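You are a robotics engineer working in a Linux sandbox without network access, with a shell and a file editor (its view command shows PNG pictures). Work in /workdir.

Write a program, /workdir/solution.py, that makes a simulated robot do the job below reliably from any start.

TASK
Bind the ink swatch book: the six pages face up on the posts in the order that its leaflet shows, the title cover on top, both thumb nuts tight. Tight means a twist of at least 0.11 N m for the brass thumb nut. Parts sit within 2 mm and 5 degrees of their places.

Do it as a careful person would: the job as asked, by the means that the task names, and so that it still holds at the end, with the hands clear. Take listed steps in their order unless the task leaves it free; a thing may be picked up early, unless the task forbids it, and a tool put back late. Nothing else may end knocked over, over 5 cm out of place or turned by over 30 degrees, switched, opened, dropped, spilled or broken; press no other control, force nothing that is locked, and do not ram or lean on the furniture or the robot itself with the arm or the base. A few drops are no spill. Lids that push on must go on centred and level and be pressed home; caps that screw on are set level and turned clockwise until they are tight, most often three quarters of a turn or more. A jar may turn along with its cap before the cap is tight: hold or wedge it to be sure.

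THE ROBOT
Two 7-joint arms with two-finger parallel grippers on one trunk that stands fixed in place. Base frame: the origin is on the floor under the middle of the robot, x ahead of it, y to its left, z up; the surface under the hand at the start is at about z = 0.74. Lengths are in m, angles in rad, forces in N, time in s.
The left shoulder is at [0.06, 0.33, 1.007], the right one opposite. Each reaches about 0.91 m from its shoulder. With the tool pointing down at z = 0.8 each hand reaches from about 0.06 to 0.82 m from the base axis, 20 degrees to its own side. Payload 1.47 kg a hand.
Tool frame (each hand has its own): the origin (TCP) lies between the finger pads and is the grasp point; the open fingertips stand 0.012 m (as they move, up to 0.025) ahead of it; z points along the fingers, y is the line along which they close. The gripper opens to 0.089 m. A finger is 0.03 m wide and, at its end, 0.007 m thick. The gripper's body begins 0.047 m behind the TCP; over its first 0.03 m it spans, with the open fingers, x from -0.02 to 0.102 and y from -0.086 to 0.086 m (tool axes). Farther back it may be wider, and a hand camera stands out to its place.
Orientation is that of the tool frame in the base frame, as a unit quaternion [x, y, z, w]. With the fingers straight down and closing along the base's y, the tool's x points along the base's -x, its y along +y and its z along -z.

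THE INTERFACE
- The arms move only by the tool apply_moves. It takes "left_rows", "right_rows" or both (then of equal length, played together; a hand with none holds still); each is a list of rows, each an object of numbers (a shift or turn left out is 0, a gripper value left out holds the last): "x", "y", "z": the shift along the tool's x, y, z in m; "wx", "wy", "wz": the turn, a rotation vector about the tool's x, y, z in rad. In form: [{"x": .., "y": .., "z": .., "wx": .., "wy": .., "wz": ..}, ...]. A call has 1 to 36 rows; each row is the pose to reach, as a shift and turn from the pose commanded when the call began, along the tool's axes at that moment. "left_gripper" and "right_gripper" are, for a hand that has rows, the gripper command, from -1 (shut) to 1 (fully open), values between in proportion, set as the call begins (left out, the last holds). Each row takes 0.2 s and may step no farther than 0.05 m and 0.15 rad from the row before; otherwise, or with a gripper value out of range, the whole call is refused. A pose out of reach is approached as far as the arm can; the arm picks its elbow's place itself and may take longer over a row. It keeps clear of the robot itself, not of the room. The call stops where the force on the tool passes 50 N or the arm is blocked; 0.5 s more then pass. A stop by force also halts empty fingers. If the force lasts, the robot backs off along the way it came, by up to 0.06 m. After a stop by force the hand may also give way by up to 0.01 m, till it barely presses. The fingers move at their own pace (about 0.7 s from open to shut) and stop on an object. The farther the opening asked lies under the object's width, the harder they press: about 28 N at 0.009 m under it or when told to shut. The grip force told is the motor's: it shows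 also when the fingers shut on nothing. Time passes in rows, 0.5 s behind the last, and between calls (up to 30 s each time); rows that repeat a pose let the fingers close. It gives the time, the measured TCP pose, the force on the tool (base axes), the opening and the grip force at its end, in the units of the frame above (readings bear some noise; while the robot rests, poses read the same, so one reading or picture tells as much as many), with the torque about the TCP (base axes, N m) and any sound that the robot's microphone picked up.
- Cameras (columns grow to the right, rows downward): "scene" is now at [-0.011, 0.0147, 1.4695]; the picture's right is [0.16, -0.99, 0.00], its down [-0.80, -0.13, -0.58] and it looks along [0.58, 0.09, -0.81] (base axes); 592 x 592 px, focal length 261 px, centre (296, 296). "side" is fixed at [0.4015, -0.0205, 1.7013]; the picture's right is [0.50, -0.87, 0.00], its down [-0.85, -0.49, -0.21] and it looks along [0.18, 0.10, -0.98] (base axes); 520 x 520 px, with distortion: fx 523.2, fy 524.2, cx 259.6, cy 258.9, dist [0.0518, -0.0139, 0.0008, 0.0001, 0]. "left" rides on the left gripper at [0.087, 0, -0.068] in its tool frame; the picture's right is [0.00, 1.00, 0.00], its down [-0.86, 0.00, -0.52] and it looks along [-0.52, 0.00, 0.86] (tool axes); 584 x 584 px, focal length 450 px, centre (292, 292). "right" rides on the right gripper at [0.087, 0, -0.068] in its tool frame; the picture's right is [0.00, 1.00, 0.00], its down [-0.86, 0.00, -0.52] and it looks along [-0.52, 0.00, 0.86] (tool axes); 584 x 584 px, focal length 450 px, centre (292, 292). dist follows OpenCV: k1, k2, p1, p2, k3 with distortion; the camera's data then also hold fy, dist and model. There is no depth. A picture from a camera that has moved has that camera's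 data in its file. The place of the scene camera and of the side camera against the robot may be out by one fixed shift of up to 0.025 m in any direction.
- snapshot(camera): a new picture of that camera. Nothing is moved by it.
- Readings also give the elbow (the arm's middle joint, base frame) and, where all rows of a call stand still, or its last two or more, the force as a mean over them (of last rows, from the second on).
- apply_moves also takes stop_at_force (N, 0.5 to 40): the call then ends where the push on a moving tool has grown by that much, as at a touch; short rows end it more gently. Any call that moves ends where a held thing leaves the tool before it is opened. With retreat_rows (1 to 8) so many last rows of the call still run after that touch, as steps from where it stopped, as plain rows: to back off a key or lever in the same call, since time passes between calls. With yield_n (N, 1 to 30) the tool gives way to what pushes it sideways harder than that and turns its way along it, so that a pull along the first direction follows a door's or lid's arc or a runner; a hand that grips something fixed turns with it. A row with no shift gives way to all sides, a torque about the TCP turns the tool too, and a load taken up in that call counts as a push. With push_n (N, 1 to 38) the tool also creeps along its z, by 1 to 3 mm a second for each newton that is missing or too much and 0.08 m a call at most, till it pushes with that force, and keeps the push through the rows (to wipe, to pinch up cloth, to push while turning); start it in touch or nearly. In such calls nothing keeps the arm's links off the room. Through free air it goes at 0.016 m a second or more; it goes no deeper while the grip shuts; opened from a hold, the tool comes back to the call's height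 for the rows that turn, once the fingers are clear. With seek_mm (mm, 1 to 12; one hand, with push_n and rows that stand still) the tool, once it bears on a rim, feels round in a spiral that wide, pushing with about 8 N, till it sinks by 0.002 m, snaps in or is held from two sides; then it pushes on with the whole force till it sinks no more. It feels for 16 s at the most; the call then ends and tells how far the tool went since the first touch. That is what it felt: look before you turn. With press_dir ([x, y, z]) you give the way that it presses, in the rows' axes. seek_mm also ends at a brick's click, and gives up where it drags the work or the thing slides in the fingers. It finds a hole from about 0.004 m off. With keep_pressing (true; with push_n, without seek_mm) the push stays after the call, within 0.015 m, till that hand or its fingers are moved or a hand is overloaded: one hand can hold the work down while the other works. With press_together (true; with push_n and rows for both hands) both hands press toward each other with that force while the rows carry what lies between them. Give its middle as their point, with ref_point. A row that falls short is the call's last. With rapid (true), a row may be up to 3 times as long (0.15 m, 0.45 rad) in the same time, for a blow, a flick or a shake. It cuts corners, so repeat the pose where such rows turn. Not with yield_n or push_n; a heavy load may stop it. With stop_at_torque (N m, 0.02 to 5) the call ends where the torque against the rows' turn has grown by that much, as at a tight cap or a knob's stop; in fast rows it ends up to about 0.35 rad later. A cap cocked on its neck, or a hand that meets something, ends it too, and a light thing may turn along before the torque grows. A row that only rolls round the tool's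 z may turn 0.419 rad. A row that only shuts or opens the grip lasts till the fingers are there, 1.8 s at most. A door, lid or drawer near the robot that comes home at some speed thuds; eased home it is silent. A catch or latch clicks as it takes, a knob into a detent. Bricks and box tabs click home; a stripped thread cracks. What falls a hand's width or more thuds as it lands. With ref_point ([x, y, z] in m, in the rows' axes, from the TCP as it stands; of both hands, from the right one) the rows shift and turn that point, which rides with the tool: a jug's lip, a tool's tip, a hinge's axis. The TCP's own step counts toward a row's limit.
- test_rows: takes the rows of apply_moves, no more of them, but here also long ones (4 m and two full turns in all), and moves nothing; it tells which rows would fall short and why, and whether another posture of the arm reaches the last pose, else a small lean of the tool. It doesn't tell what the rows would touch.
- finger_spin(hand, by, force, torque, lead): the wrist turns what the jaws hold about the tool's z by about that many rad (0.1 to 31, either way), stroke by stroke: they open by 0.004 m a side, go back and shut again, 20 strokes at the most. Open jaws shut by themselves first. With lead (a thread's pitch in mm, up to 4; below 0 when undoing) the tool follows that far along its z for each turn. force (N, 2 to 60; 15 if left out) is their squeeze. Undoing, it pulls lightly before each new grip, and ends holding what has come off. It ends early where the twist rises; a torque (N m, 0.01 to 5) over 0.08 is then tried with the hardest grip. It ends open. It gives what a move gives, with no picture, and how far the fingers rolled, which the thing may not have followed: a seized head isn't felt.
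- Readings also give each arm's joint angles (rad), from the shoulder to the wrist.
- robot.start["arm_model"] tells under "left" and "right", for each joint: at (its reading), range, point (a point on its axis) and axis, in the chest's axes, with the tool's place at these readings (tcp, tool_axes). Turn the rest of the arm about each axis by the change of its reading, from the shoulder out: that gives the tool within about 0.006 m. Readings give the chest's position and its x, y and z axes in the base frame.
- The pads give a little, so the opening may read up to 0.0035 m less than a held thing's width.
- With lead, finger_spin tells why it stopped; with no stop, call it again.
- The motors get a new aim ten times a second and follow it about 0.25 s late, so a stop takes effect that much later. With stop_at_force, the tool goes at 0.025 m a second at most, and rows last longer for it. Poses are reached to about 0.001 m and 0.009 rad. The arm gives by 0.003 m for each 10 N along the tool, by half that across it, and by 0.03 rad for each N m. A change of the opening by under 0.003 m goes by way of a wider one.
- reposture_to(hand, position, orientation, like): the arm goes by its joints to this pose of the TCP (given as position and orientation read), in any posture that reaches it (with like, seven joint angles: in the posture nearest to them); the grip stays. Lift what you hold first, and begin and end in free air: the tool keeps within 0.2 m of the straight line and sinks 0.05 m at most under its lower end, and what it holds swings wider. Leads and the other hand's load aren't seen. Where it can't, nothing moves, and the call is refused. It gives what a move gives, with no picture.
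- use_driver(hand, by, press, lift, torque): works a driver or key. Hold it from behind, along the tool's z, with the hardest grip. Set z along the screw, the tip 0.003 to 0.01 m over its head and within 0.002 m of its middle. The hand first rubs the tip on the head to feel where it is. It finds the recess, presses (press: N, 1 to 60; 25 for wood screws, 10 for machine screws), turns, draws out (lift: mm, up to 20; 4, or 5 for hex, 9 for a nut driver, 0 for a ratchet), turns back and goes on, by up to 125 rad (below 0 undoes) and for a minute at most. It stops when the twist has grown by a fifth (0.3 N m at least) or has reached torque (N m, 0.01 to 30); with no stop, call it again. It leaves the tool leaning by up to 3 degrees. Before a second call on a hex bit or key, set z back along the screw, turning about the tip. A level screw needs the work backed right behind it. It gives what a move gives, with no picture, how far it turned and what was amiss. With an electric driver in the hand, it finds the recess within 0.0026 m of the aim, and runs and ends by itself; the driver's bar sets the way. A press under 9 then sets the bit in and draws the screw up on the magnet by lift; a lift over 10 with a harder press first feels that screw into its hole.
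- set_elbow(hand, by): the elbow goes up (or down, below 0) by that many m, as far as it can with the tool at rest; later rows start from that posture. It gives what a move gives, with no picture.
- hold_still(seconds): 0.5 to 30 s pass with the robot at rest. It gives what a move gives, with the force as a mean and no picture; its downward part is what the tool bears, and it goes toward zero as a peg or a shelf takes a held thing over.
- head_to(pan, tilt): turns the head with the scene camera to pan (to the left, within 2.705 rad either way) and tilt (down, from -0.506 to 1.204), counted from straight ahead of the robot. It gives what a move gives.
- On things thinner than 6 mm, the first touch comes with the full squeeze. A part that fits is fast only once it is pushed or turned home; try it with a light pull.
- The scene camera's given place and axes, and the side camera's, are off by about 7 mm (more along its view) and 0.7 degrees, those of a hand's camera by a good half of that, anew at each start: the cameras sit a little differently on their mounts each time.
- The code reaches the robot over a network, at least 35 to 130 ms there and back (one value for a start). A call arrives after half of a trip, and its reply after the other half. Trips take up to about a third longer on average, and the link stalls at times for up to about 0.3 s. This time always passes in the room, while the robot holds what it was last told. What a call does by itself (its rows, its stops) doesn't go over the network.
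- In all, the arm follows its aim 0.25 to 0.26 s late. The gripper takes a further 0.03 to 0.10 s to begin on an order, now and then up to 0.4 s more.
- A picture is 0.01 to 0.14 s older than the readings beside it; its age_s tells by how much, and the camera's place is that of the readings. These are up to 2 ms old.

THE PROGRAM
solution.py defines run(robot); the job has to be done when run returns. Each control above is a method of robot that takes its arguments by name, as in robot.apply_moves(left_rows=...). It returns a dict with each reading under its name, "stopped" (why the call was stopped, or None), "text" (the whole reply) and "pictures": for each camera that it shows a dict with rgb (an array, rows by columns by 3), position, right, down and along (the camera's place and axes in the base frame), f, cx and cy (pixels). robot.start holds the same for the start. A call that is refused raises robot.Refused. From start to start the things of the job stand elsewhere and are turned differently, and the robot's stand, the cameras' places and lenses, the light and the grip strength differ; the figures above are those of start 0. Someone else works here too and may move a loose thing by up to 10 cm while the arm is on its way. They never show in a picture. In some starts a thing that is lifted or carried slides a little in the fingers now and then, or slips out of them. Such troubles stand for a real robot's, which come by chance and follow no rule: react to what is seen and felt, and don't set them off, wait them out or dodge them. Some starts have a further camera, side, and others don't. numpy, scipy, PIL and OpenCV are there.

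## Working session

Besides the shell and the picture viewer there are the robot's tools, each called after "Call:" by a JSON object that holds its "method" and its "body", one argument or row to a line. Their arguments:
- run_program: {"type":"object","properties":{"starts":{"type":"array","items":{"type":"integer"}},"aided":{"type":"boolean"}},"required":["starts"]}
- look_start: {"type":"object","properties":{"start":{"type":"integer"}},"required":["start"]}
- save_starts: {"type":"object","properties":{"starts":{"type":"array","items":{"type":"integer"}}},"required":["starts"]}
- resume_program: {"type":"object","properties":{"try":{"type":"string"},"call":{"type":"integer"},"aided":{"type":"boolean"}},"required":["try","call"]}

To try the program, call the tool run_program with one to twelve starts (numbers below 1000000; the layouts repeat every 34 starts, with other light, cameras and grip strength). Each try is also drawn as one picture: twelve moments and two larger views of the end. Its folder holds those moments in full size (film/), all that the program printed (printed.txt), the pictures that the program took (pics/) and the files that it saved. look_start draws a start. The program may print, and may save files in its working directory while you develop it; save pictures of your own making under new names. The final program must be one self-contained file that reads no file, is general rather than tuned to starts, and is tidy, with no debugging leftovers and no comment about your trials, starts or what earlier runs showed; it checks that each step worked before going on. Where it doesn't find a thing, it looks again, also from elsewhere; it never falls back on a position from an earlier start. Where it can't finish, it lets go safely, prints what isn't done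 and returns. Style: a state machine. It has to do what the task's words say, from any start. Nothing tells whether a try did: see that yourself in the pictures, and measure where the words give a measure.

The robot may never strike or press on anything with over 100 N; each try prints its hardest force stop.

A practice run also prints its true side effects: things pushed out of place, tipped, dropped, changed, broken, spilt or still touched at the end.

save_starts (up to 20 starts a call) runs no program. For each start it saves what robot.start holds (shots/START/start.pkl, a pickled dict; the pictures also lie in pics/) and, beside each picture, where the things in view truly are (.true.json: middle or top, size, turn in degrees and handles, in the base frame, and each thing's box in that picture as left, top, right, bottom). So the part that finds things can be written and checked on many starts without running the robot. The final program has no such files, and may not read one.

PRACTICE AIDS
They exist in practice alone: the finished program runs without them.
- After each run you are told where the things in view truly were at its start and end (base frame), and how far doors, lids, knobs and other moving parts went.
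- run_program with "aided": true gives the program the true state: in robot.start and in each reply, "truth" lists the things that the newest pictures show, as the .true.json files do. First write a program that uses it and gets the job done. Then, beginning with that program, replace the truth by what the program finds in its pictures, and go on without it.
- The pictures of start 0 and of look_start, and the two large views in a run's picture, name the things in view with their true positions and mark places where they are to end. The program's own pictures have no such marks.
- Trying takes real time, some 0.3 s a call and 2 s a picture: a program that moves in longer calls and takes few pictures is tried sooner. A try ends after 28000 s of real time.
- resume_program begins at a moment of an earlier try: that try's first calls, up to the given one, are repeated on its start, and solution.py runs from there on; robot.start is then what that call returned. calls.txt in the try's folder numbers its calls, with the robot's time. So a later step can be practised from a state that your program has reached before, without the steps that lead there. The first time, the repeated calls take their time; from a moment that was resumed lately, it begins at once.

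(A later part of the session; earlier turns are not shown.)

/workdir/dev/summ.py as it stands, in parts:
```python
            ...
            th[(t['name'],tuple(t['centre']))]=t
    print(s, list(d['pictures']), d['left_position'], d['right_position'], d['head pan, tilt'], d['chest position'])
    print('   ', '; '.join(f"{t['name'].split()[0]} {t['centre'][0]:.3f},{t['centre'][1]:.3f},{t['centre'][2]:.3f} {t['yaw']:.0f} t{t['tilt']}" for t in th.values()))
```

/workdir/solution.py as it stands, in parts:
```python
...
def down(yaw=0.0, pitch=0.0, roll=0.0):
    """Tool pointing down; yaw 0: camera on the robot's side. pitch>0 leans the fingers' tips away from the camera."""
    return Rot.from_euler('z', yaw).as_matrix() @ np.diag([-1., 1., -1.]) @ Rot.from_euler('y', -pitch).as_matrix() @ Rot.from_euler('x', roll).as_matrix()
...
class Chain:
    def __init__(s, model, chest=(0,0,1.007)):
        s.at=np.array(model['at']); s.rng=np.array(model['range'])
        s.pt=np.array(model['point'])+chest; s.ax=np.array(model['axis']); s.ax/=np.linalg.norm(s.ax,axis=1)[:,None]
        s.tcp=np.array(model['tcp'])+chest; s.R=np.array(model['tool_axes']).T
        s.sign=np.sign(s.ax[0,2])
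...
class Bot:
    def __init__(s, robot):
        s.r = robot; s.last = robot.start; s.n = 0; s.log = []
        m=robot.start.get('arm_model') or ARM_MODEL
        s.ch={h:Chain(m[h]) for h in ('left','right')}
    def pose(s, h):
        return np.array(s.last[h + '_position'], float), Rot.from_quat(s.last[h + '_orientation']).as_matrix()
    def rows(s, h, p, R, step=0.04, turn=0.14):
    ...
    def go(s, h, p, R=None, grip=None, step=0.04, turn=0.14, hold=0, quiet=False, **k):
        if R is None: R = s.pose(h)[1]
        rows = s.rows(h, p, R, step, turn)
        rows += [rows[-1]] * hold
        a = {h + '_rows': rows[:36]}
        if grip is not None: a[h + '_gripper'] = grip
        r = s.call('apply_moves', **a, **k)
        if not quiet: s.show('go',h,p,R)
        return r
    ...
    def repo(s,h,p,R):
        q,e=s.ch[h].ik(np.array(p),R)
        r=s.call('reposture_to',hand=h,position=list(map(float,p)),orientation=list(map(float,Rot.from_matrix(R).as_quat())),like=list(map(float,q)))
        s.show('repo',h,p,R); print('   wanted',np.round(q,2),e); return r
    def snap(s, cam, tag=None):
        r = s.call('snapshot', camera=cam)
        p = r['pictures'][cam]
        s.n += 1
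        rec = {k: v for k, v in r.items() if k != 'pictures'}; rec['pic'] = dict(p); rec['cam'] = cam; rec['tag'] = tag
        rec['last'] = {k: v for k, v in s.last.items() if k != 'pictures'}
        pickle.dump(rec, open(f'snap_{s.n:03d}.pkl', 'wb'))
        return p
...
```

View /workdir/dev/m1.png

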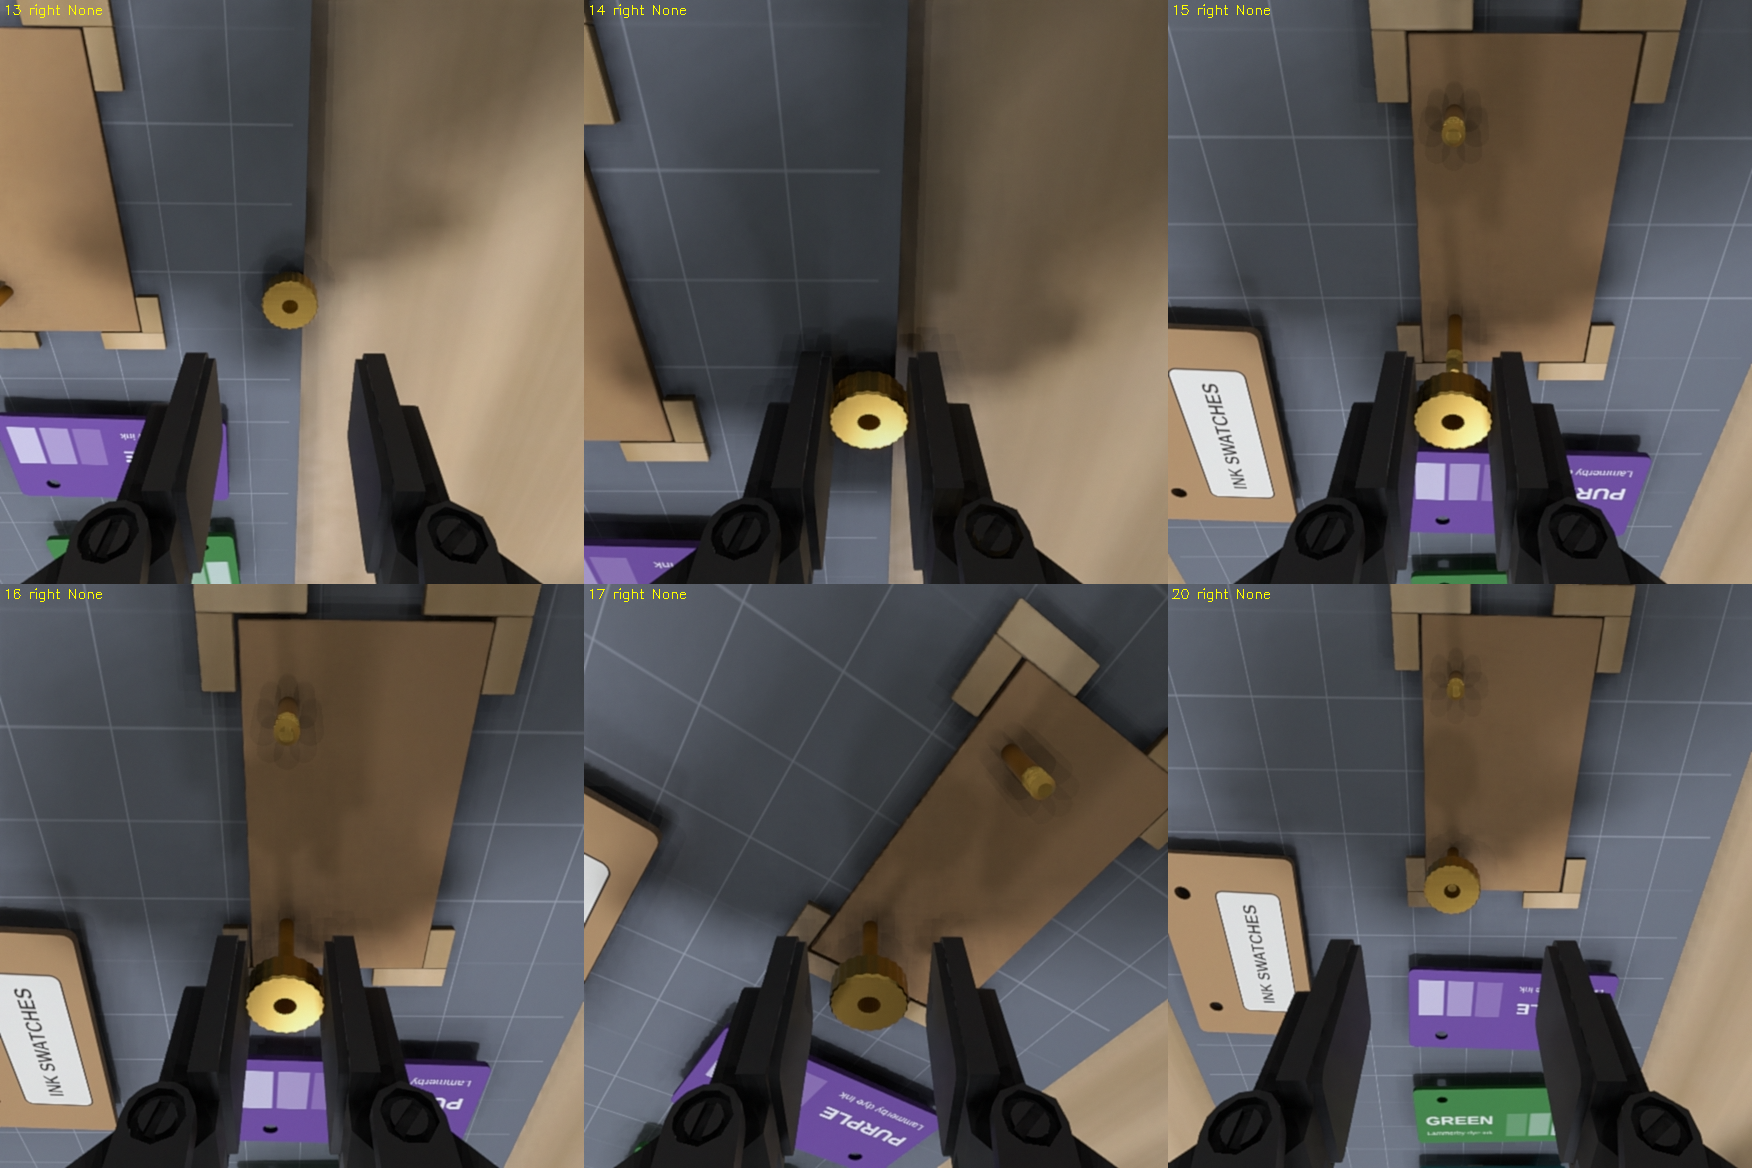

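```bash
cd /workdir
python3 - <<'E'
import pickle
S=set()
for s in range(40):
    d=pickle.load(open(f'shots/{s}/start.pkl','rb'))
    for c,p in d['pictures'].items(): S.add((c,p['rgb'].shape,p['f'],p['cx'],'dist' in p))
print(sorted(S)[:12],len(S))
E
mkdir -p src; cat > src/a_head.py <<'E'
"""Bind the ink swatch book: six pages in the leaflet's order, the title cover, two thumb nuts.

The hand cameras are calibrated on the pages, every part is located by fitting its known shape to
pictures, and a state machine (class Binder) takes the parts one by one and checks each step.
Lengths are in m and angles in rad unless a name says otherwise.
"""
import itertools
import math

import cv2
import numpy as np
from scipy.optimize import linear_sum_assignment
from scipy.spatial.transform import Rotation

# ---------------------------------------------------------------- the kit
PAGE_SIZE = (0.096, 0.052, 0.0024)
COVER_SIZE = (0.100, 0.056, 0.003)
BOARD_SIZE = (0.66, 0.25, 0.012)
BOARD_OFFSET = 0.035                       # from the nest to the board's middle, toward the posts
RISER_SIZE = (0.062, 0.022, 0.008)         # the block on which a sheet is laid out
HOLES = np.array([[-0.032, 0.017, 0.0], [0.032, 0.017, 0.0]])
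HOLE_RADIUS = 0.003
POST_HEIGHT = 0.030                        # over the board
SWATCHES = [(0.00473, 0.01640, 0.25), (0.01816, 0.02987, 0.5), (0.03157, 0.04337, 0.75)]   # from, to, tint
SWATCH_SPAN = (-0.02006, 0.00269)
LABEL = (-0.0337, -0.021, 0.0337, 0.004)
INK_HUES = {"red": 354, "green": 125, "teal": 184, "blue": 216, "purple": 267, "black": None}
NUT_RADIUS, NUT_DISC = 0.010, 0.007
COLLAR_RADIUS, COLLAR_HEIGHT = 0.0055, 0.004
BORE_RADIUS = 0.0025
THREAD_PITCH_MM = 0.8
NUT_TORQUE = 0.16                          # N m, with a margin over the 0.11 that counts as tight

# ---------------------------------------------------------------- the robot
HANDS = ("left", "right")
TABLE_GUESS = 0.74
MAX_OPENING = 0.089
FINGER_WIDTH, FINGER_THICKNESS = 0.030, 0.007
CAMERA_PLACE = np.array([0.087, 0.0, -0.068])
CAMERA_TILT = math.atan2(0.517, 0.856)
CAMERA_AXES = np.array([[0.0, -math.cos(CAMERA_TILT), -math.sin(CAMERA_TILT)],
                        [1.0, 0.0, 0.0],
                        [0.0, -math.sin(CAMERA_TILT), math.cos(CAMERA_TILT)]])
UP = np.array([0.0, 0.0, 1.0])
DEG = math.pi / 180


# ---------------------------------------------------------------- geometry
def wrap(angle):
    return (angle + math.pi) % (2 * math.pi) - math.pi


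def unit(v):
    return v / np.maximum(np.linalg.norm(v, axis=-1, keepdims=True), 1e-12)


def turn(vector):
    return cv2.Rodrigues(np.asarray(vector, float))[0]


def turn_vector(R):
    return Rotation.from_matrix(R).as_rotvec()


def swing(a, b):
    """The shortest rotation that takes the direction a to b."""
    axis = np.cross(a, b)
    return turn(unit(axis) * math.atan2(np.linalg.norm(axis), float(a @ b)))


def slope(direction):
    """The angle between a unit vector and the vertical."""
    return math.acos(np.clip(direction[2], -1, 1))


def heading(angle):
    return np.array([math.cos(angle), math.sin(angle), 0.0])


def downward(yaw, pitch=0.0, roll=0.0):
    """Tool axes with the fingers down. At yaw 0 the camera is on the robot's side; pitch raises it."""
    return turn(UP * yaw) @ np.diag([-1.0, 1.0, -1.0]) @ turn([0, -pitch, 0]) @ turn([roll, 0, 0])


class Pose:
    """A rigid placement: position p and axes R (columns)."""

    def __init__(self, p, R=None):
        self.p = np.array(p, float)
        self.R = np.eye(3) if R is None else np.array(R, float)

    def __matmul__(self, other):
        return Pose(self.p + self.R @ other.p, self.R @ other.R)

    def inverse(self):
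        return Pose(-self.R.T @ self.p, self.R.T)

    def place(self, points):
        return np.asarray(points) @ self.R.T + self.p

    def local(self, points):
        return (np.asarray(points) - self.p) @ self.R

    def shifted(self, by):
        return Pose(self.p + by, self.R)

    def raised(self, by):
        return self.shifted(UP * by)

    def nudged(self, step):
        """Shifted by step[:3] and turned by step[3:6] about its own origin, in its parent's axes."""
        return Pose(self.p + step[:3], turn(step[3:6]) @ self.R)

    @property
    def yaw(self):
        return math.atan2(self.R[1, 0], self.R[0, 0])

    @property
    def tilt(self):
        return slope(self.R[:, 2])


def level(p, yaw=0.0):
    return Pose(p, turn(UP * yaw))


MOUNT = Pose(CAMERA_PLACE, CAMERA_AXES)


def tip_reach(opening):
    """How far the fingertips stand ahead of the TCP."""
    return float(np.interp(opening, [0, 0.02, 0.035, 0.052, 0.06, 0.07, 0.089],
                           [0.0244, 0.0253, 0.0246, 0.0228, 0.0212, 0.0186, 0.0123]))


def grid(xs, ys, zs):
    return np.array(list(itertools.product(xs, ys, zs)), float)


def finger_points(opening):
    """Points on the ends of both fingers, in the tool frame."""
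    tip, inner = tip_reach(opening), opening / 2
    across = np.linspace(-FINGER_WIDTH / 2, FINGER_WIDTH / 2, 11)
    ends = grid(across, inner + np.linspace(0, FINGER_THICKNESS, 3), [tip])
    sides = grid(across[[0, 5, 10]], [inner, inner + FINGER_THICKNESS], tip - np.array([0.004, 0.008, 0.016, 0.03]))
    backs = grid(across[[2, 5, 8]], [inner + 0.012], tip - np.array([0.016, 0.03]))
    one = np.vstack([ends, sides, backs])
    return np.vstack([one, one * [1, -1, 1]])


BODY_POINTS = np.vstack([
    grid([-0.02, 0.02], np.linspace(-0.07, 0.07, 7), [-0.03, -0.077]),
    grid([0.04, 0.07, 0.104], [-0.028, 0.0, 0.028], [-0.047, -0.085]),
    grid([-0.04, 0.04], [-0.05, 0.0, 0.05], [-0.075, -0.11, -0.15]),
])


E
cat > src/b_arm.py <<'E'
# ---------------------------------------------------------------- the arms
class Kinematics:
    """One arm's chain, solved with the elbow up in the plane through shoulder and wrist."""

    def __init__(self, model, chest):
        self.at = np.array(model["at"], float)
        self.limits = np.array(model["range"], float)
        self.points = chest.place(model["point"])
        self.axes = unit(np.array(model["axis"], float)) @ chest.R.T
        self.tool = chest @ Pose(model["tcp"], np.array(model["tool_axes"], float).T)
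        self.shoulder = self.points[0]
        self.sign = np.sign(self.axes[0, 2])
        self.wrist_back = float(self.tool.R[:, 2] @ (self.tool.p - self.points[5]))
        self.straight = min(np.linspace(0, 1, 101), key=lambda q: -np.linalg.norm(
            self.forward([0, 0, 0, q, 0, 0, 0])[1][5] - self.shoulder))

    def forward(self, joints):
        moved, points, axes = Pose(np.zeros(3)), [], []
        for point, axis, angle in zip(self.points, self.axes, np.asarray(joints) - self.at):
            points.append(moved.place(point))
            axes.append(moved.R @ axis)
            R = turn(axis * angle)
            moved = moved @ Pose(point - R @ point, R)
        return moved @ self.tool, np.array(points), np.array(axes)

    def azimuth(self, pose):
        wrist = pose.p - self.wrist_back * pose.R[:, 2] - self.shoulder
        return math.atan2(wrist[1], wrist[0])

    def solve(self, pose):
        """Joint angles for a tool pose, or None if it is out of reach or at a joint's limit."""
        if np.linalg.norm(pose.p - self.wrist_back * pose.R[:, 2] - self.shoulder) > 0.73:
            return None
        azimuth = self.azimuth(pose)
        joints = np.array([self.sign * azimuth, 0.5, 0, 1.6, 0, 1.0, self.sign * wrap(azimuth - pose.yaw)])
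        free = [0, 1, 3, 4, 5, 6]
        for _ in range(25):
            tool, points, axes = self.forward(joints)
            error = np.r_[pose.p - tool.p, 0.3 * cv2.Rodrigues(pose.R @ tool.R.T)[0].ravel()]
            if np.linalg.norm(error) < 2e-4:
                joints[6] = wrap(joints[6])
                inside = np.all((joints > self.limits[:, 0] + 0.2) & (joints < self.limits[:, 1] - 0.2))
                return joints if inside and joints[3] > self.straight + 0.2 else None
            J = np.r_[np.cross(axes, tool.p - points).T, 0.3 * axes.T][:, free]
            step = np.linalg.solve(J.T @ J + 1e-4 * np.eye(6), J.T @ error)
            joints[free] += step * min(1.0, 0.5 / np.abs(step).max())
        return None

    def strain(self, joints):
        """0 for an easy posture, about 1 for one that is stretched or near a limit or a singularity."""
        return (max(0.0, 1 - (joints[3] - self.straight - 0.2) / 0.35) + max(0.0, 1 - abs(joints[5]) / 0.4)
                + max(0.0, abs(joints[6]) - 2.5) + max(0.0, abs(joints[4]) - 1.6))

    def spin_and_lean(self, pose):
        """Split an orientation into a lean and a yaw that is counted within the last joint's range."""
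        lean = swing(-UP, pose.R[:, 2])
        upright = lean.T @ pose.R
        middle = self.azimuth(pose) + math.pi
        return middle + wrap(math.atan2(-upright[1, 0], -upright[0, 0]) - middle), turn_vector(lean)


class Trouble(Exception):
    """A step did not go as planned."""


class Hand:
    """Moves and pictures of one hand. Poses are kept in the frame in which its camera reports."""

    def __init__(self, rig, name):
        self.rig, self.name = rig, name
        start = rig.reading
        chest = Pose(start["chest position"], np.array(start["chest axes"], float).T)
        self.kinematics = Kinematics(start["arm_model"][name], chest)
        self.mount_error = Pose(np.zeros(3))
        self.offset = np.zeros(3)
        self.pictured = None
        self.board_z = TABLE_GUESS + BOARD_SIZE[2]
        self.nest = None

    def read(self, what):
        return self.rig.reading[f"{self.name}_{what}"]

    @property
    def opening(self):
        return self.read("opening")

    @property
    def pose(self):
        if self.pictured is not None:
            return self.pictured
        return Pose(self.read("position") - self.offset, Rotation.from_quat(self.read("orientation")).as_matrix())

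    def look(self):
        view = View(self.rig.robot.snapshot(camera=self.name)["pictures"][self.name], self)
        self.pictured = view.reported @ MOUNT.inverse()
        self.offset += 0.4 * (self.read("position") - self.pictured.p - self.offset)
        return view

    def act(self, control, **arguments):
        self.pictured = None
        return self.rig.act(control, **arguments)

    def play(self, poses, opening=None, **options):
        """Run through the poses, one a row. Returns why the move was stopped, or None."""
        start, rows = self.pose, []
        for pose in poses:
            row = np.r_[start.local(pose.p), turn_vector(start.R.T @ pose.R)]
            rows.append(dict(zip(("x", "y", "z", "wx", "wy", "wz"), row.tolist())))
        options[f"{self.name}_rows"] = rows
        if opening is not None:
            options[f"{self.name}_gripper"] = float(np.clip(2 * opening / MAX_OPENING - 1, -1, 1))
        return self.act("apply_moves", **options)["stopped"]

    def between(self, start, goal, step):
        """Poses along a straight line; the hand turns the way that the last joint allows."""
        (yaw0, lean0), (yaw1, lean1) = (self.kinematics.spin_and_lean(pose) for pose in (start, goal))
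        angle = math.hypot(yaw1 - yaw0, np.linalg.norm(lean1 - lean0))
        count = max(1, math.ceil(np.linalg.norm(goal.p - start.p) / step), math.ceil(angle / 0.135))
        return [Pose(start.p + t * (goal.p - start.p),
                     turn(lean0 + t * (lean1 - lean0)) @ downward(yaw0 + t * (yaw1 - yaw0)))
                for t in np.arange(1, count + 1) / count]

    def move(self, *goals, step=0.04, settle=1, opening=None, **options):
        """Go through the goals on straight lines. Returns why the move was stopped, or None."""
        poses = [self.pose]
        for goal in goals:
            poses += self.between(poses[-1], goal, step)
        poses = poses[1:] + [poses[-1]] * settle
        while poses:
            start = self.pose
            count = next((i for i, pose in enumerate(poses[:36])
                          if np.linalg.norm(turn_vector(start.R.T @ pose.R)) > 2.8), 36)
            if np.linalg.norm(poses[0].p - start.p) > 0.049 or np.linalg.norm(turn_vector(start.R.T @ poses[0].R)) > 0.148:
                return "the arm fell short of its way"
            stopped = self.play(poses[:count], opening, **options)
            if stopped:
                return stopped
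            poses, opening = poses[count:], None
        return None

    def travel(self, goal, height, opening=None):
        """Go to a pose through free air, with the TCP at least at the given height on the way."""
        start = self.pose
        corners = [Pose([*pose.p[:2], height], pose.R) for pose in (start, goal) if pose.p[2] < height - 0.002]
        if np.linalg.norm(goal.p[:2] - start.p[:2]) < 0.008 and np.linalg.norm(turn_vector(start.R.T @ goal.R)) < 0.1:
            corners = []
        stopped = self.move(*corners, goal, opening=opening)
        if stopped:
            raise Trouble(stopped)
        joints = self.kinematics.solve(goal)
        if joints is not None:
            elbow = self.kinematics.forward(joints)[1][3]
            if np.linalg.norm(self.read("elbow") - elbow) > 0.09:
                self.act("set_elbow", hand=self.name, by=float(max(0.005, elbow[2] - self.read("elbow")[2])))
        for _ in range(2):
            miss = np.linalg.norm(self.pose.p - goal.p) + 0.1 * np.linalg.norm(turn_vector(self.pose.R.T @ goal.R))
            if miss < 0.005:
                return
            self.move(goal)
        if miss > 0.02:
            raise Trouble("the arm does not get to its place")

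    def set_opening(self, opening, **options):
        return self.play([self.pose], opening, **options)

    def reposture(self, goal):
        joints = self.kinematics.solve(goal)
        self.act("reposture_to", hand=self.name, position=goal.p.tolist(),
                 orientation=Rotation.from_matrix(goal.R).as_quat().tolist(), like=joints.tolist())


class Rig:
    """The robot and its latest readings."""

    def __init__(self, robot):
        self.robot = robot
        self.reading = robot.start
        self.hands = [Hand(self, name) for name in HANDS]

    def act(self, control, **arguments):
        self.reading = {**self.reading, **getattr(self.robot, control)(**arguments)}
        return self.reading


E
cat > src/c_view.py <<'E'
# ---------------------------------------------------------------- pictures
class View:
    """One picture of a hand camera, with the means to go between pixels and places."""

    def __init__(self, picture, hand):
        self.hand = hand
        self.opening = hand.opening
        self.rgb = np.asarray(picture["rgb"], np.float32)[..., :3]
        u, _, vt = np.linalg.svd(np.column_stack([picture["right"], picture["down"], picture["along"]]))
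        self.reported = Pose(picture["position"], u @ vt)
        self.focal = np.array([picture["f"], picture.get("fy", picture["f"])], float)
        self.centre = np.array([picture["cx"], picture["cy"]], float) - 0.5
E
cat > dev/ex7.py <<'E'
import pickle,time
def aim(target,dist,R):
    cam=np.array(target)-dist*(R@CAMERA_AXES[:,2]); return Pose(cam-R@CAMERA_PLACE,R)
def run(robot):
    rig=Rig(robot); L,Rh=rig.hands; recs=[]
    def snap(h,tag):
        r=robot.snapshot(camera=h.name); p=dict(r['pictures'][h.name])
        recs.append(dict(tag=tag,hand=h.name,pic=p,opening=h.opening,truth=r.get('truth'),pos=h.read('position'),q=h.read('joint angles'))); print(tag,h.name,rig.reading['time'],np.round(h.read('joint angles'),2))
    def best(h,target,dist,opts):
        out=[]
        for i,(y,p,r) in enumerate(opts):
            P=aim(target,dist,downward(y*DEG,p*DEG,r*DEG)); q=h.kinematics.solve(P)
            if q is not None: out.append((h.kinematics.strain(q)+0.1*i,i,P))
        return min(out)[2] if out else None
    side={L:1,Rh:-1}
    for h in rig.hands:
        h.reposture(aim([0.6,0.22*side[h],0.75],0.47,downward(math.pi,-CAMERA_TILT)))
    for h in rig.hands: snap(h,'over')
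    th={}
    for r in recs:
        for t in r['truth']: th[(t['name'],tuple(t['centre']))]=t
    th=list(th.values()); C=np.array([t for t in th if 'post' in t['name']][0]['centre'])
    park={h:Pose([0.33,0.33*side[h],1.0],downward(math.pi)) for h in rig.hands}
    Rh.travel(park[Rh],1.0)
    L.travel(aim([C[0]+0.29,C[1],0.87],0.5,downward(25*DEG,28*DEG)),1.0); snap(L,'leaflet')
    for h in rig.hands:
        T=np.array([C[0]-0.01,C[1]+0.2*side[h],0.762])
        for y,p in ((90,0),(90,-28),(180,-15),(270,0),(270,-28)):
            P=best(h,T,0.22,[(y,p,0),(y,p,15),(y,p,-15),(y,p-10,0)])
            if P: h.travel(P,0.85); snap(h,'cal')
        P=best(h,[C[0],C[1],0.755],0.2,[(y,p,r) for y in ((270,240) if h is L else (90,120)) for p in (0,15) for r in (0,15,-15)])
        if P: h.travel(P,0.85); snap(h,'nest')
        for t in th:
            if 'nut' in t['name'] and (t['centre'][1]>0)==(h is L):
                for y0 in (60,180,300):
                    P=best(h,t['centre'],0.17,[(y0+dy,p,r) for dy in (0,20,-20) for p,r in ((0,0),(0,15),(0,-15),(-15,0),(15,0),(-28,0)) if not(y0==180 and t['centre'][0]>C[0]+0.1 and p>-20)])
                    if P and not (y0==180 and t['centre'][0]>C[0]+0.14): h.travel(P,0.86); snap(h,'nut '+str(t['centre']))
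        h.travel(park[h],0.9)
    pickle.dump(recs,open('recs.pkl','wb'))
E
cat src/a_head.py src/b_arm.py src/c_view.py dev/ex7.py > solution.py; python3 - <<'E'
import pickle,time,sys
sys.path.insert(0,'/workdir')
import solution as S, numpy as np
class R: start=pickle.load(open('/workdir/shots/0/start.pkl','rb'))
rig=S.Rig(R)
for h,s in zip(rig.hands,(1,-1)):
    t=time.time(); k=h.kinematics
    print(k.straight,k.wrist_back,k.solve(S.aim([0.6,0.22*s,0.75],0.47,S.downward(np.pi,-S.CAMERA_TILT))),k.solve(S.Pose([0.33,0.33*s,1],S.downward(np.pi))),time.time()-t)
for x,y in((.55,.12),(.6,-.08),(.7,.07)): print(rig.hands[0].kinematics.solve(S.aim([x+0.29,y,0.87],0.5,S.downward(25*S.DEG,28*S.DEG))))
for r in (0.70,0.71,0.715,0.72,0.724): print(r,k.solve(S.Pose([0.06+r,-0.33,0.8],S.downward(np.pi))))
E
```

```text
[('left', (584, 584, 3), 449.9, 292.0, False), ('right', (584, 584, 3), 449.9, 292.0, False), ('scene', (592, 592, 3), 220.7, 296.0, False), ('scene', (592, 592, 3), 223.8, 296.0, False), ('scene', (592, 592, 3), 225.8, 296.0, False), ('scene', (592, 592, 3), 226.4, 296.0, False), ('scene', (592, 592, 3), 227.8, 296.0, False), ('scene', (592, 592, 3), 228.2, 296.0, False), ('scene', (592, 592, 3), 228.5, 296.0, False), ('scene', (592, 592, 3), 231.3, 296.0, False), ('scene', (592, 592, 3), 237.4, 296.0, False), ('scene', (592, 592, 3), 238.9, 296.0, False)] 78
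0.4 0.24681444000231043 [ 0.26101847 -0.27094244  0.          2.09874774 -0.18780646  0.79439014
  0.35677298] [-3.28481853e-04 -7.32963018e-01  0.00000000e+00  2.56373581e+00
 -4.80817011e-05  1.31071367e+00 -7.53135705e-04] 0.0025997161865234375
0.4 0.2467718000114879 [ 0.26082751 -0.27131908  0.          2.09905981 -0.18828888  0.79462624
  0.35780004] [-2.35381540e-04 -7.33857337e-01  0.00000000e+00  2.56434786e+00
 -1.30238992e-05  1.31103202e+00  2.77787455e-04] 0.0018732547760009766
[ 0.78195977  0.2637083   0.          1.41621765 -0.47343365  1.31032063
 -1.83494536]
None
None
0.7 [-4.47771279e-04  1.03373616e+00  0.00000000e+00  9.45982646e-01
 -1.28466313e-05  1.16173106e+00  1.36887142e-04]
0.71 [-4.51050698e-04  1.10675690e+00  0.00000000e+00  8.13492271e-01
 -1.58691888e-05  1.22132704e+00  1.35761590e-04]
0.715 [-4.52792914e-04  1.15212649e+00  0.00000000e+00  7.30814156e-01
 -1.77723087e-05  1.25855872e+00  1.35089889e-04]
0.72 [-4.54748216e-04  1.21448504e+00  0.00000000e+00  6.16658741e-01
 -2.04522962e-05  1.31038500e+00  1.34270519e-04]
0.724 None
```

```bash
cd /workdir; ls; wc -l src/*.py dev/*.py
```

```text
dev
pics
runs
shots
solution.py
src
start0
  157 src/a_head.py
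  184 src/b_arm.py
   12 src/c_view.py
   50 dev/ba0.py
   24 dev/ex1.py
   18 dev/ex2.py
   26 dev/ex3.py
   36 dev/ex4.py
   48 dev/ex5.py
   40 dev/ex6.py
   39 dev/ex7.py
   14 dev/kin.py
   42 dev/lib0.py
   83 dev/lib1.py
   27 dev/lib2.py
   28 dev/meas.py
   14 dev/mont.py
   10 dev/snaps.py
    9 dev/summ.py
  861 total
```

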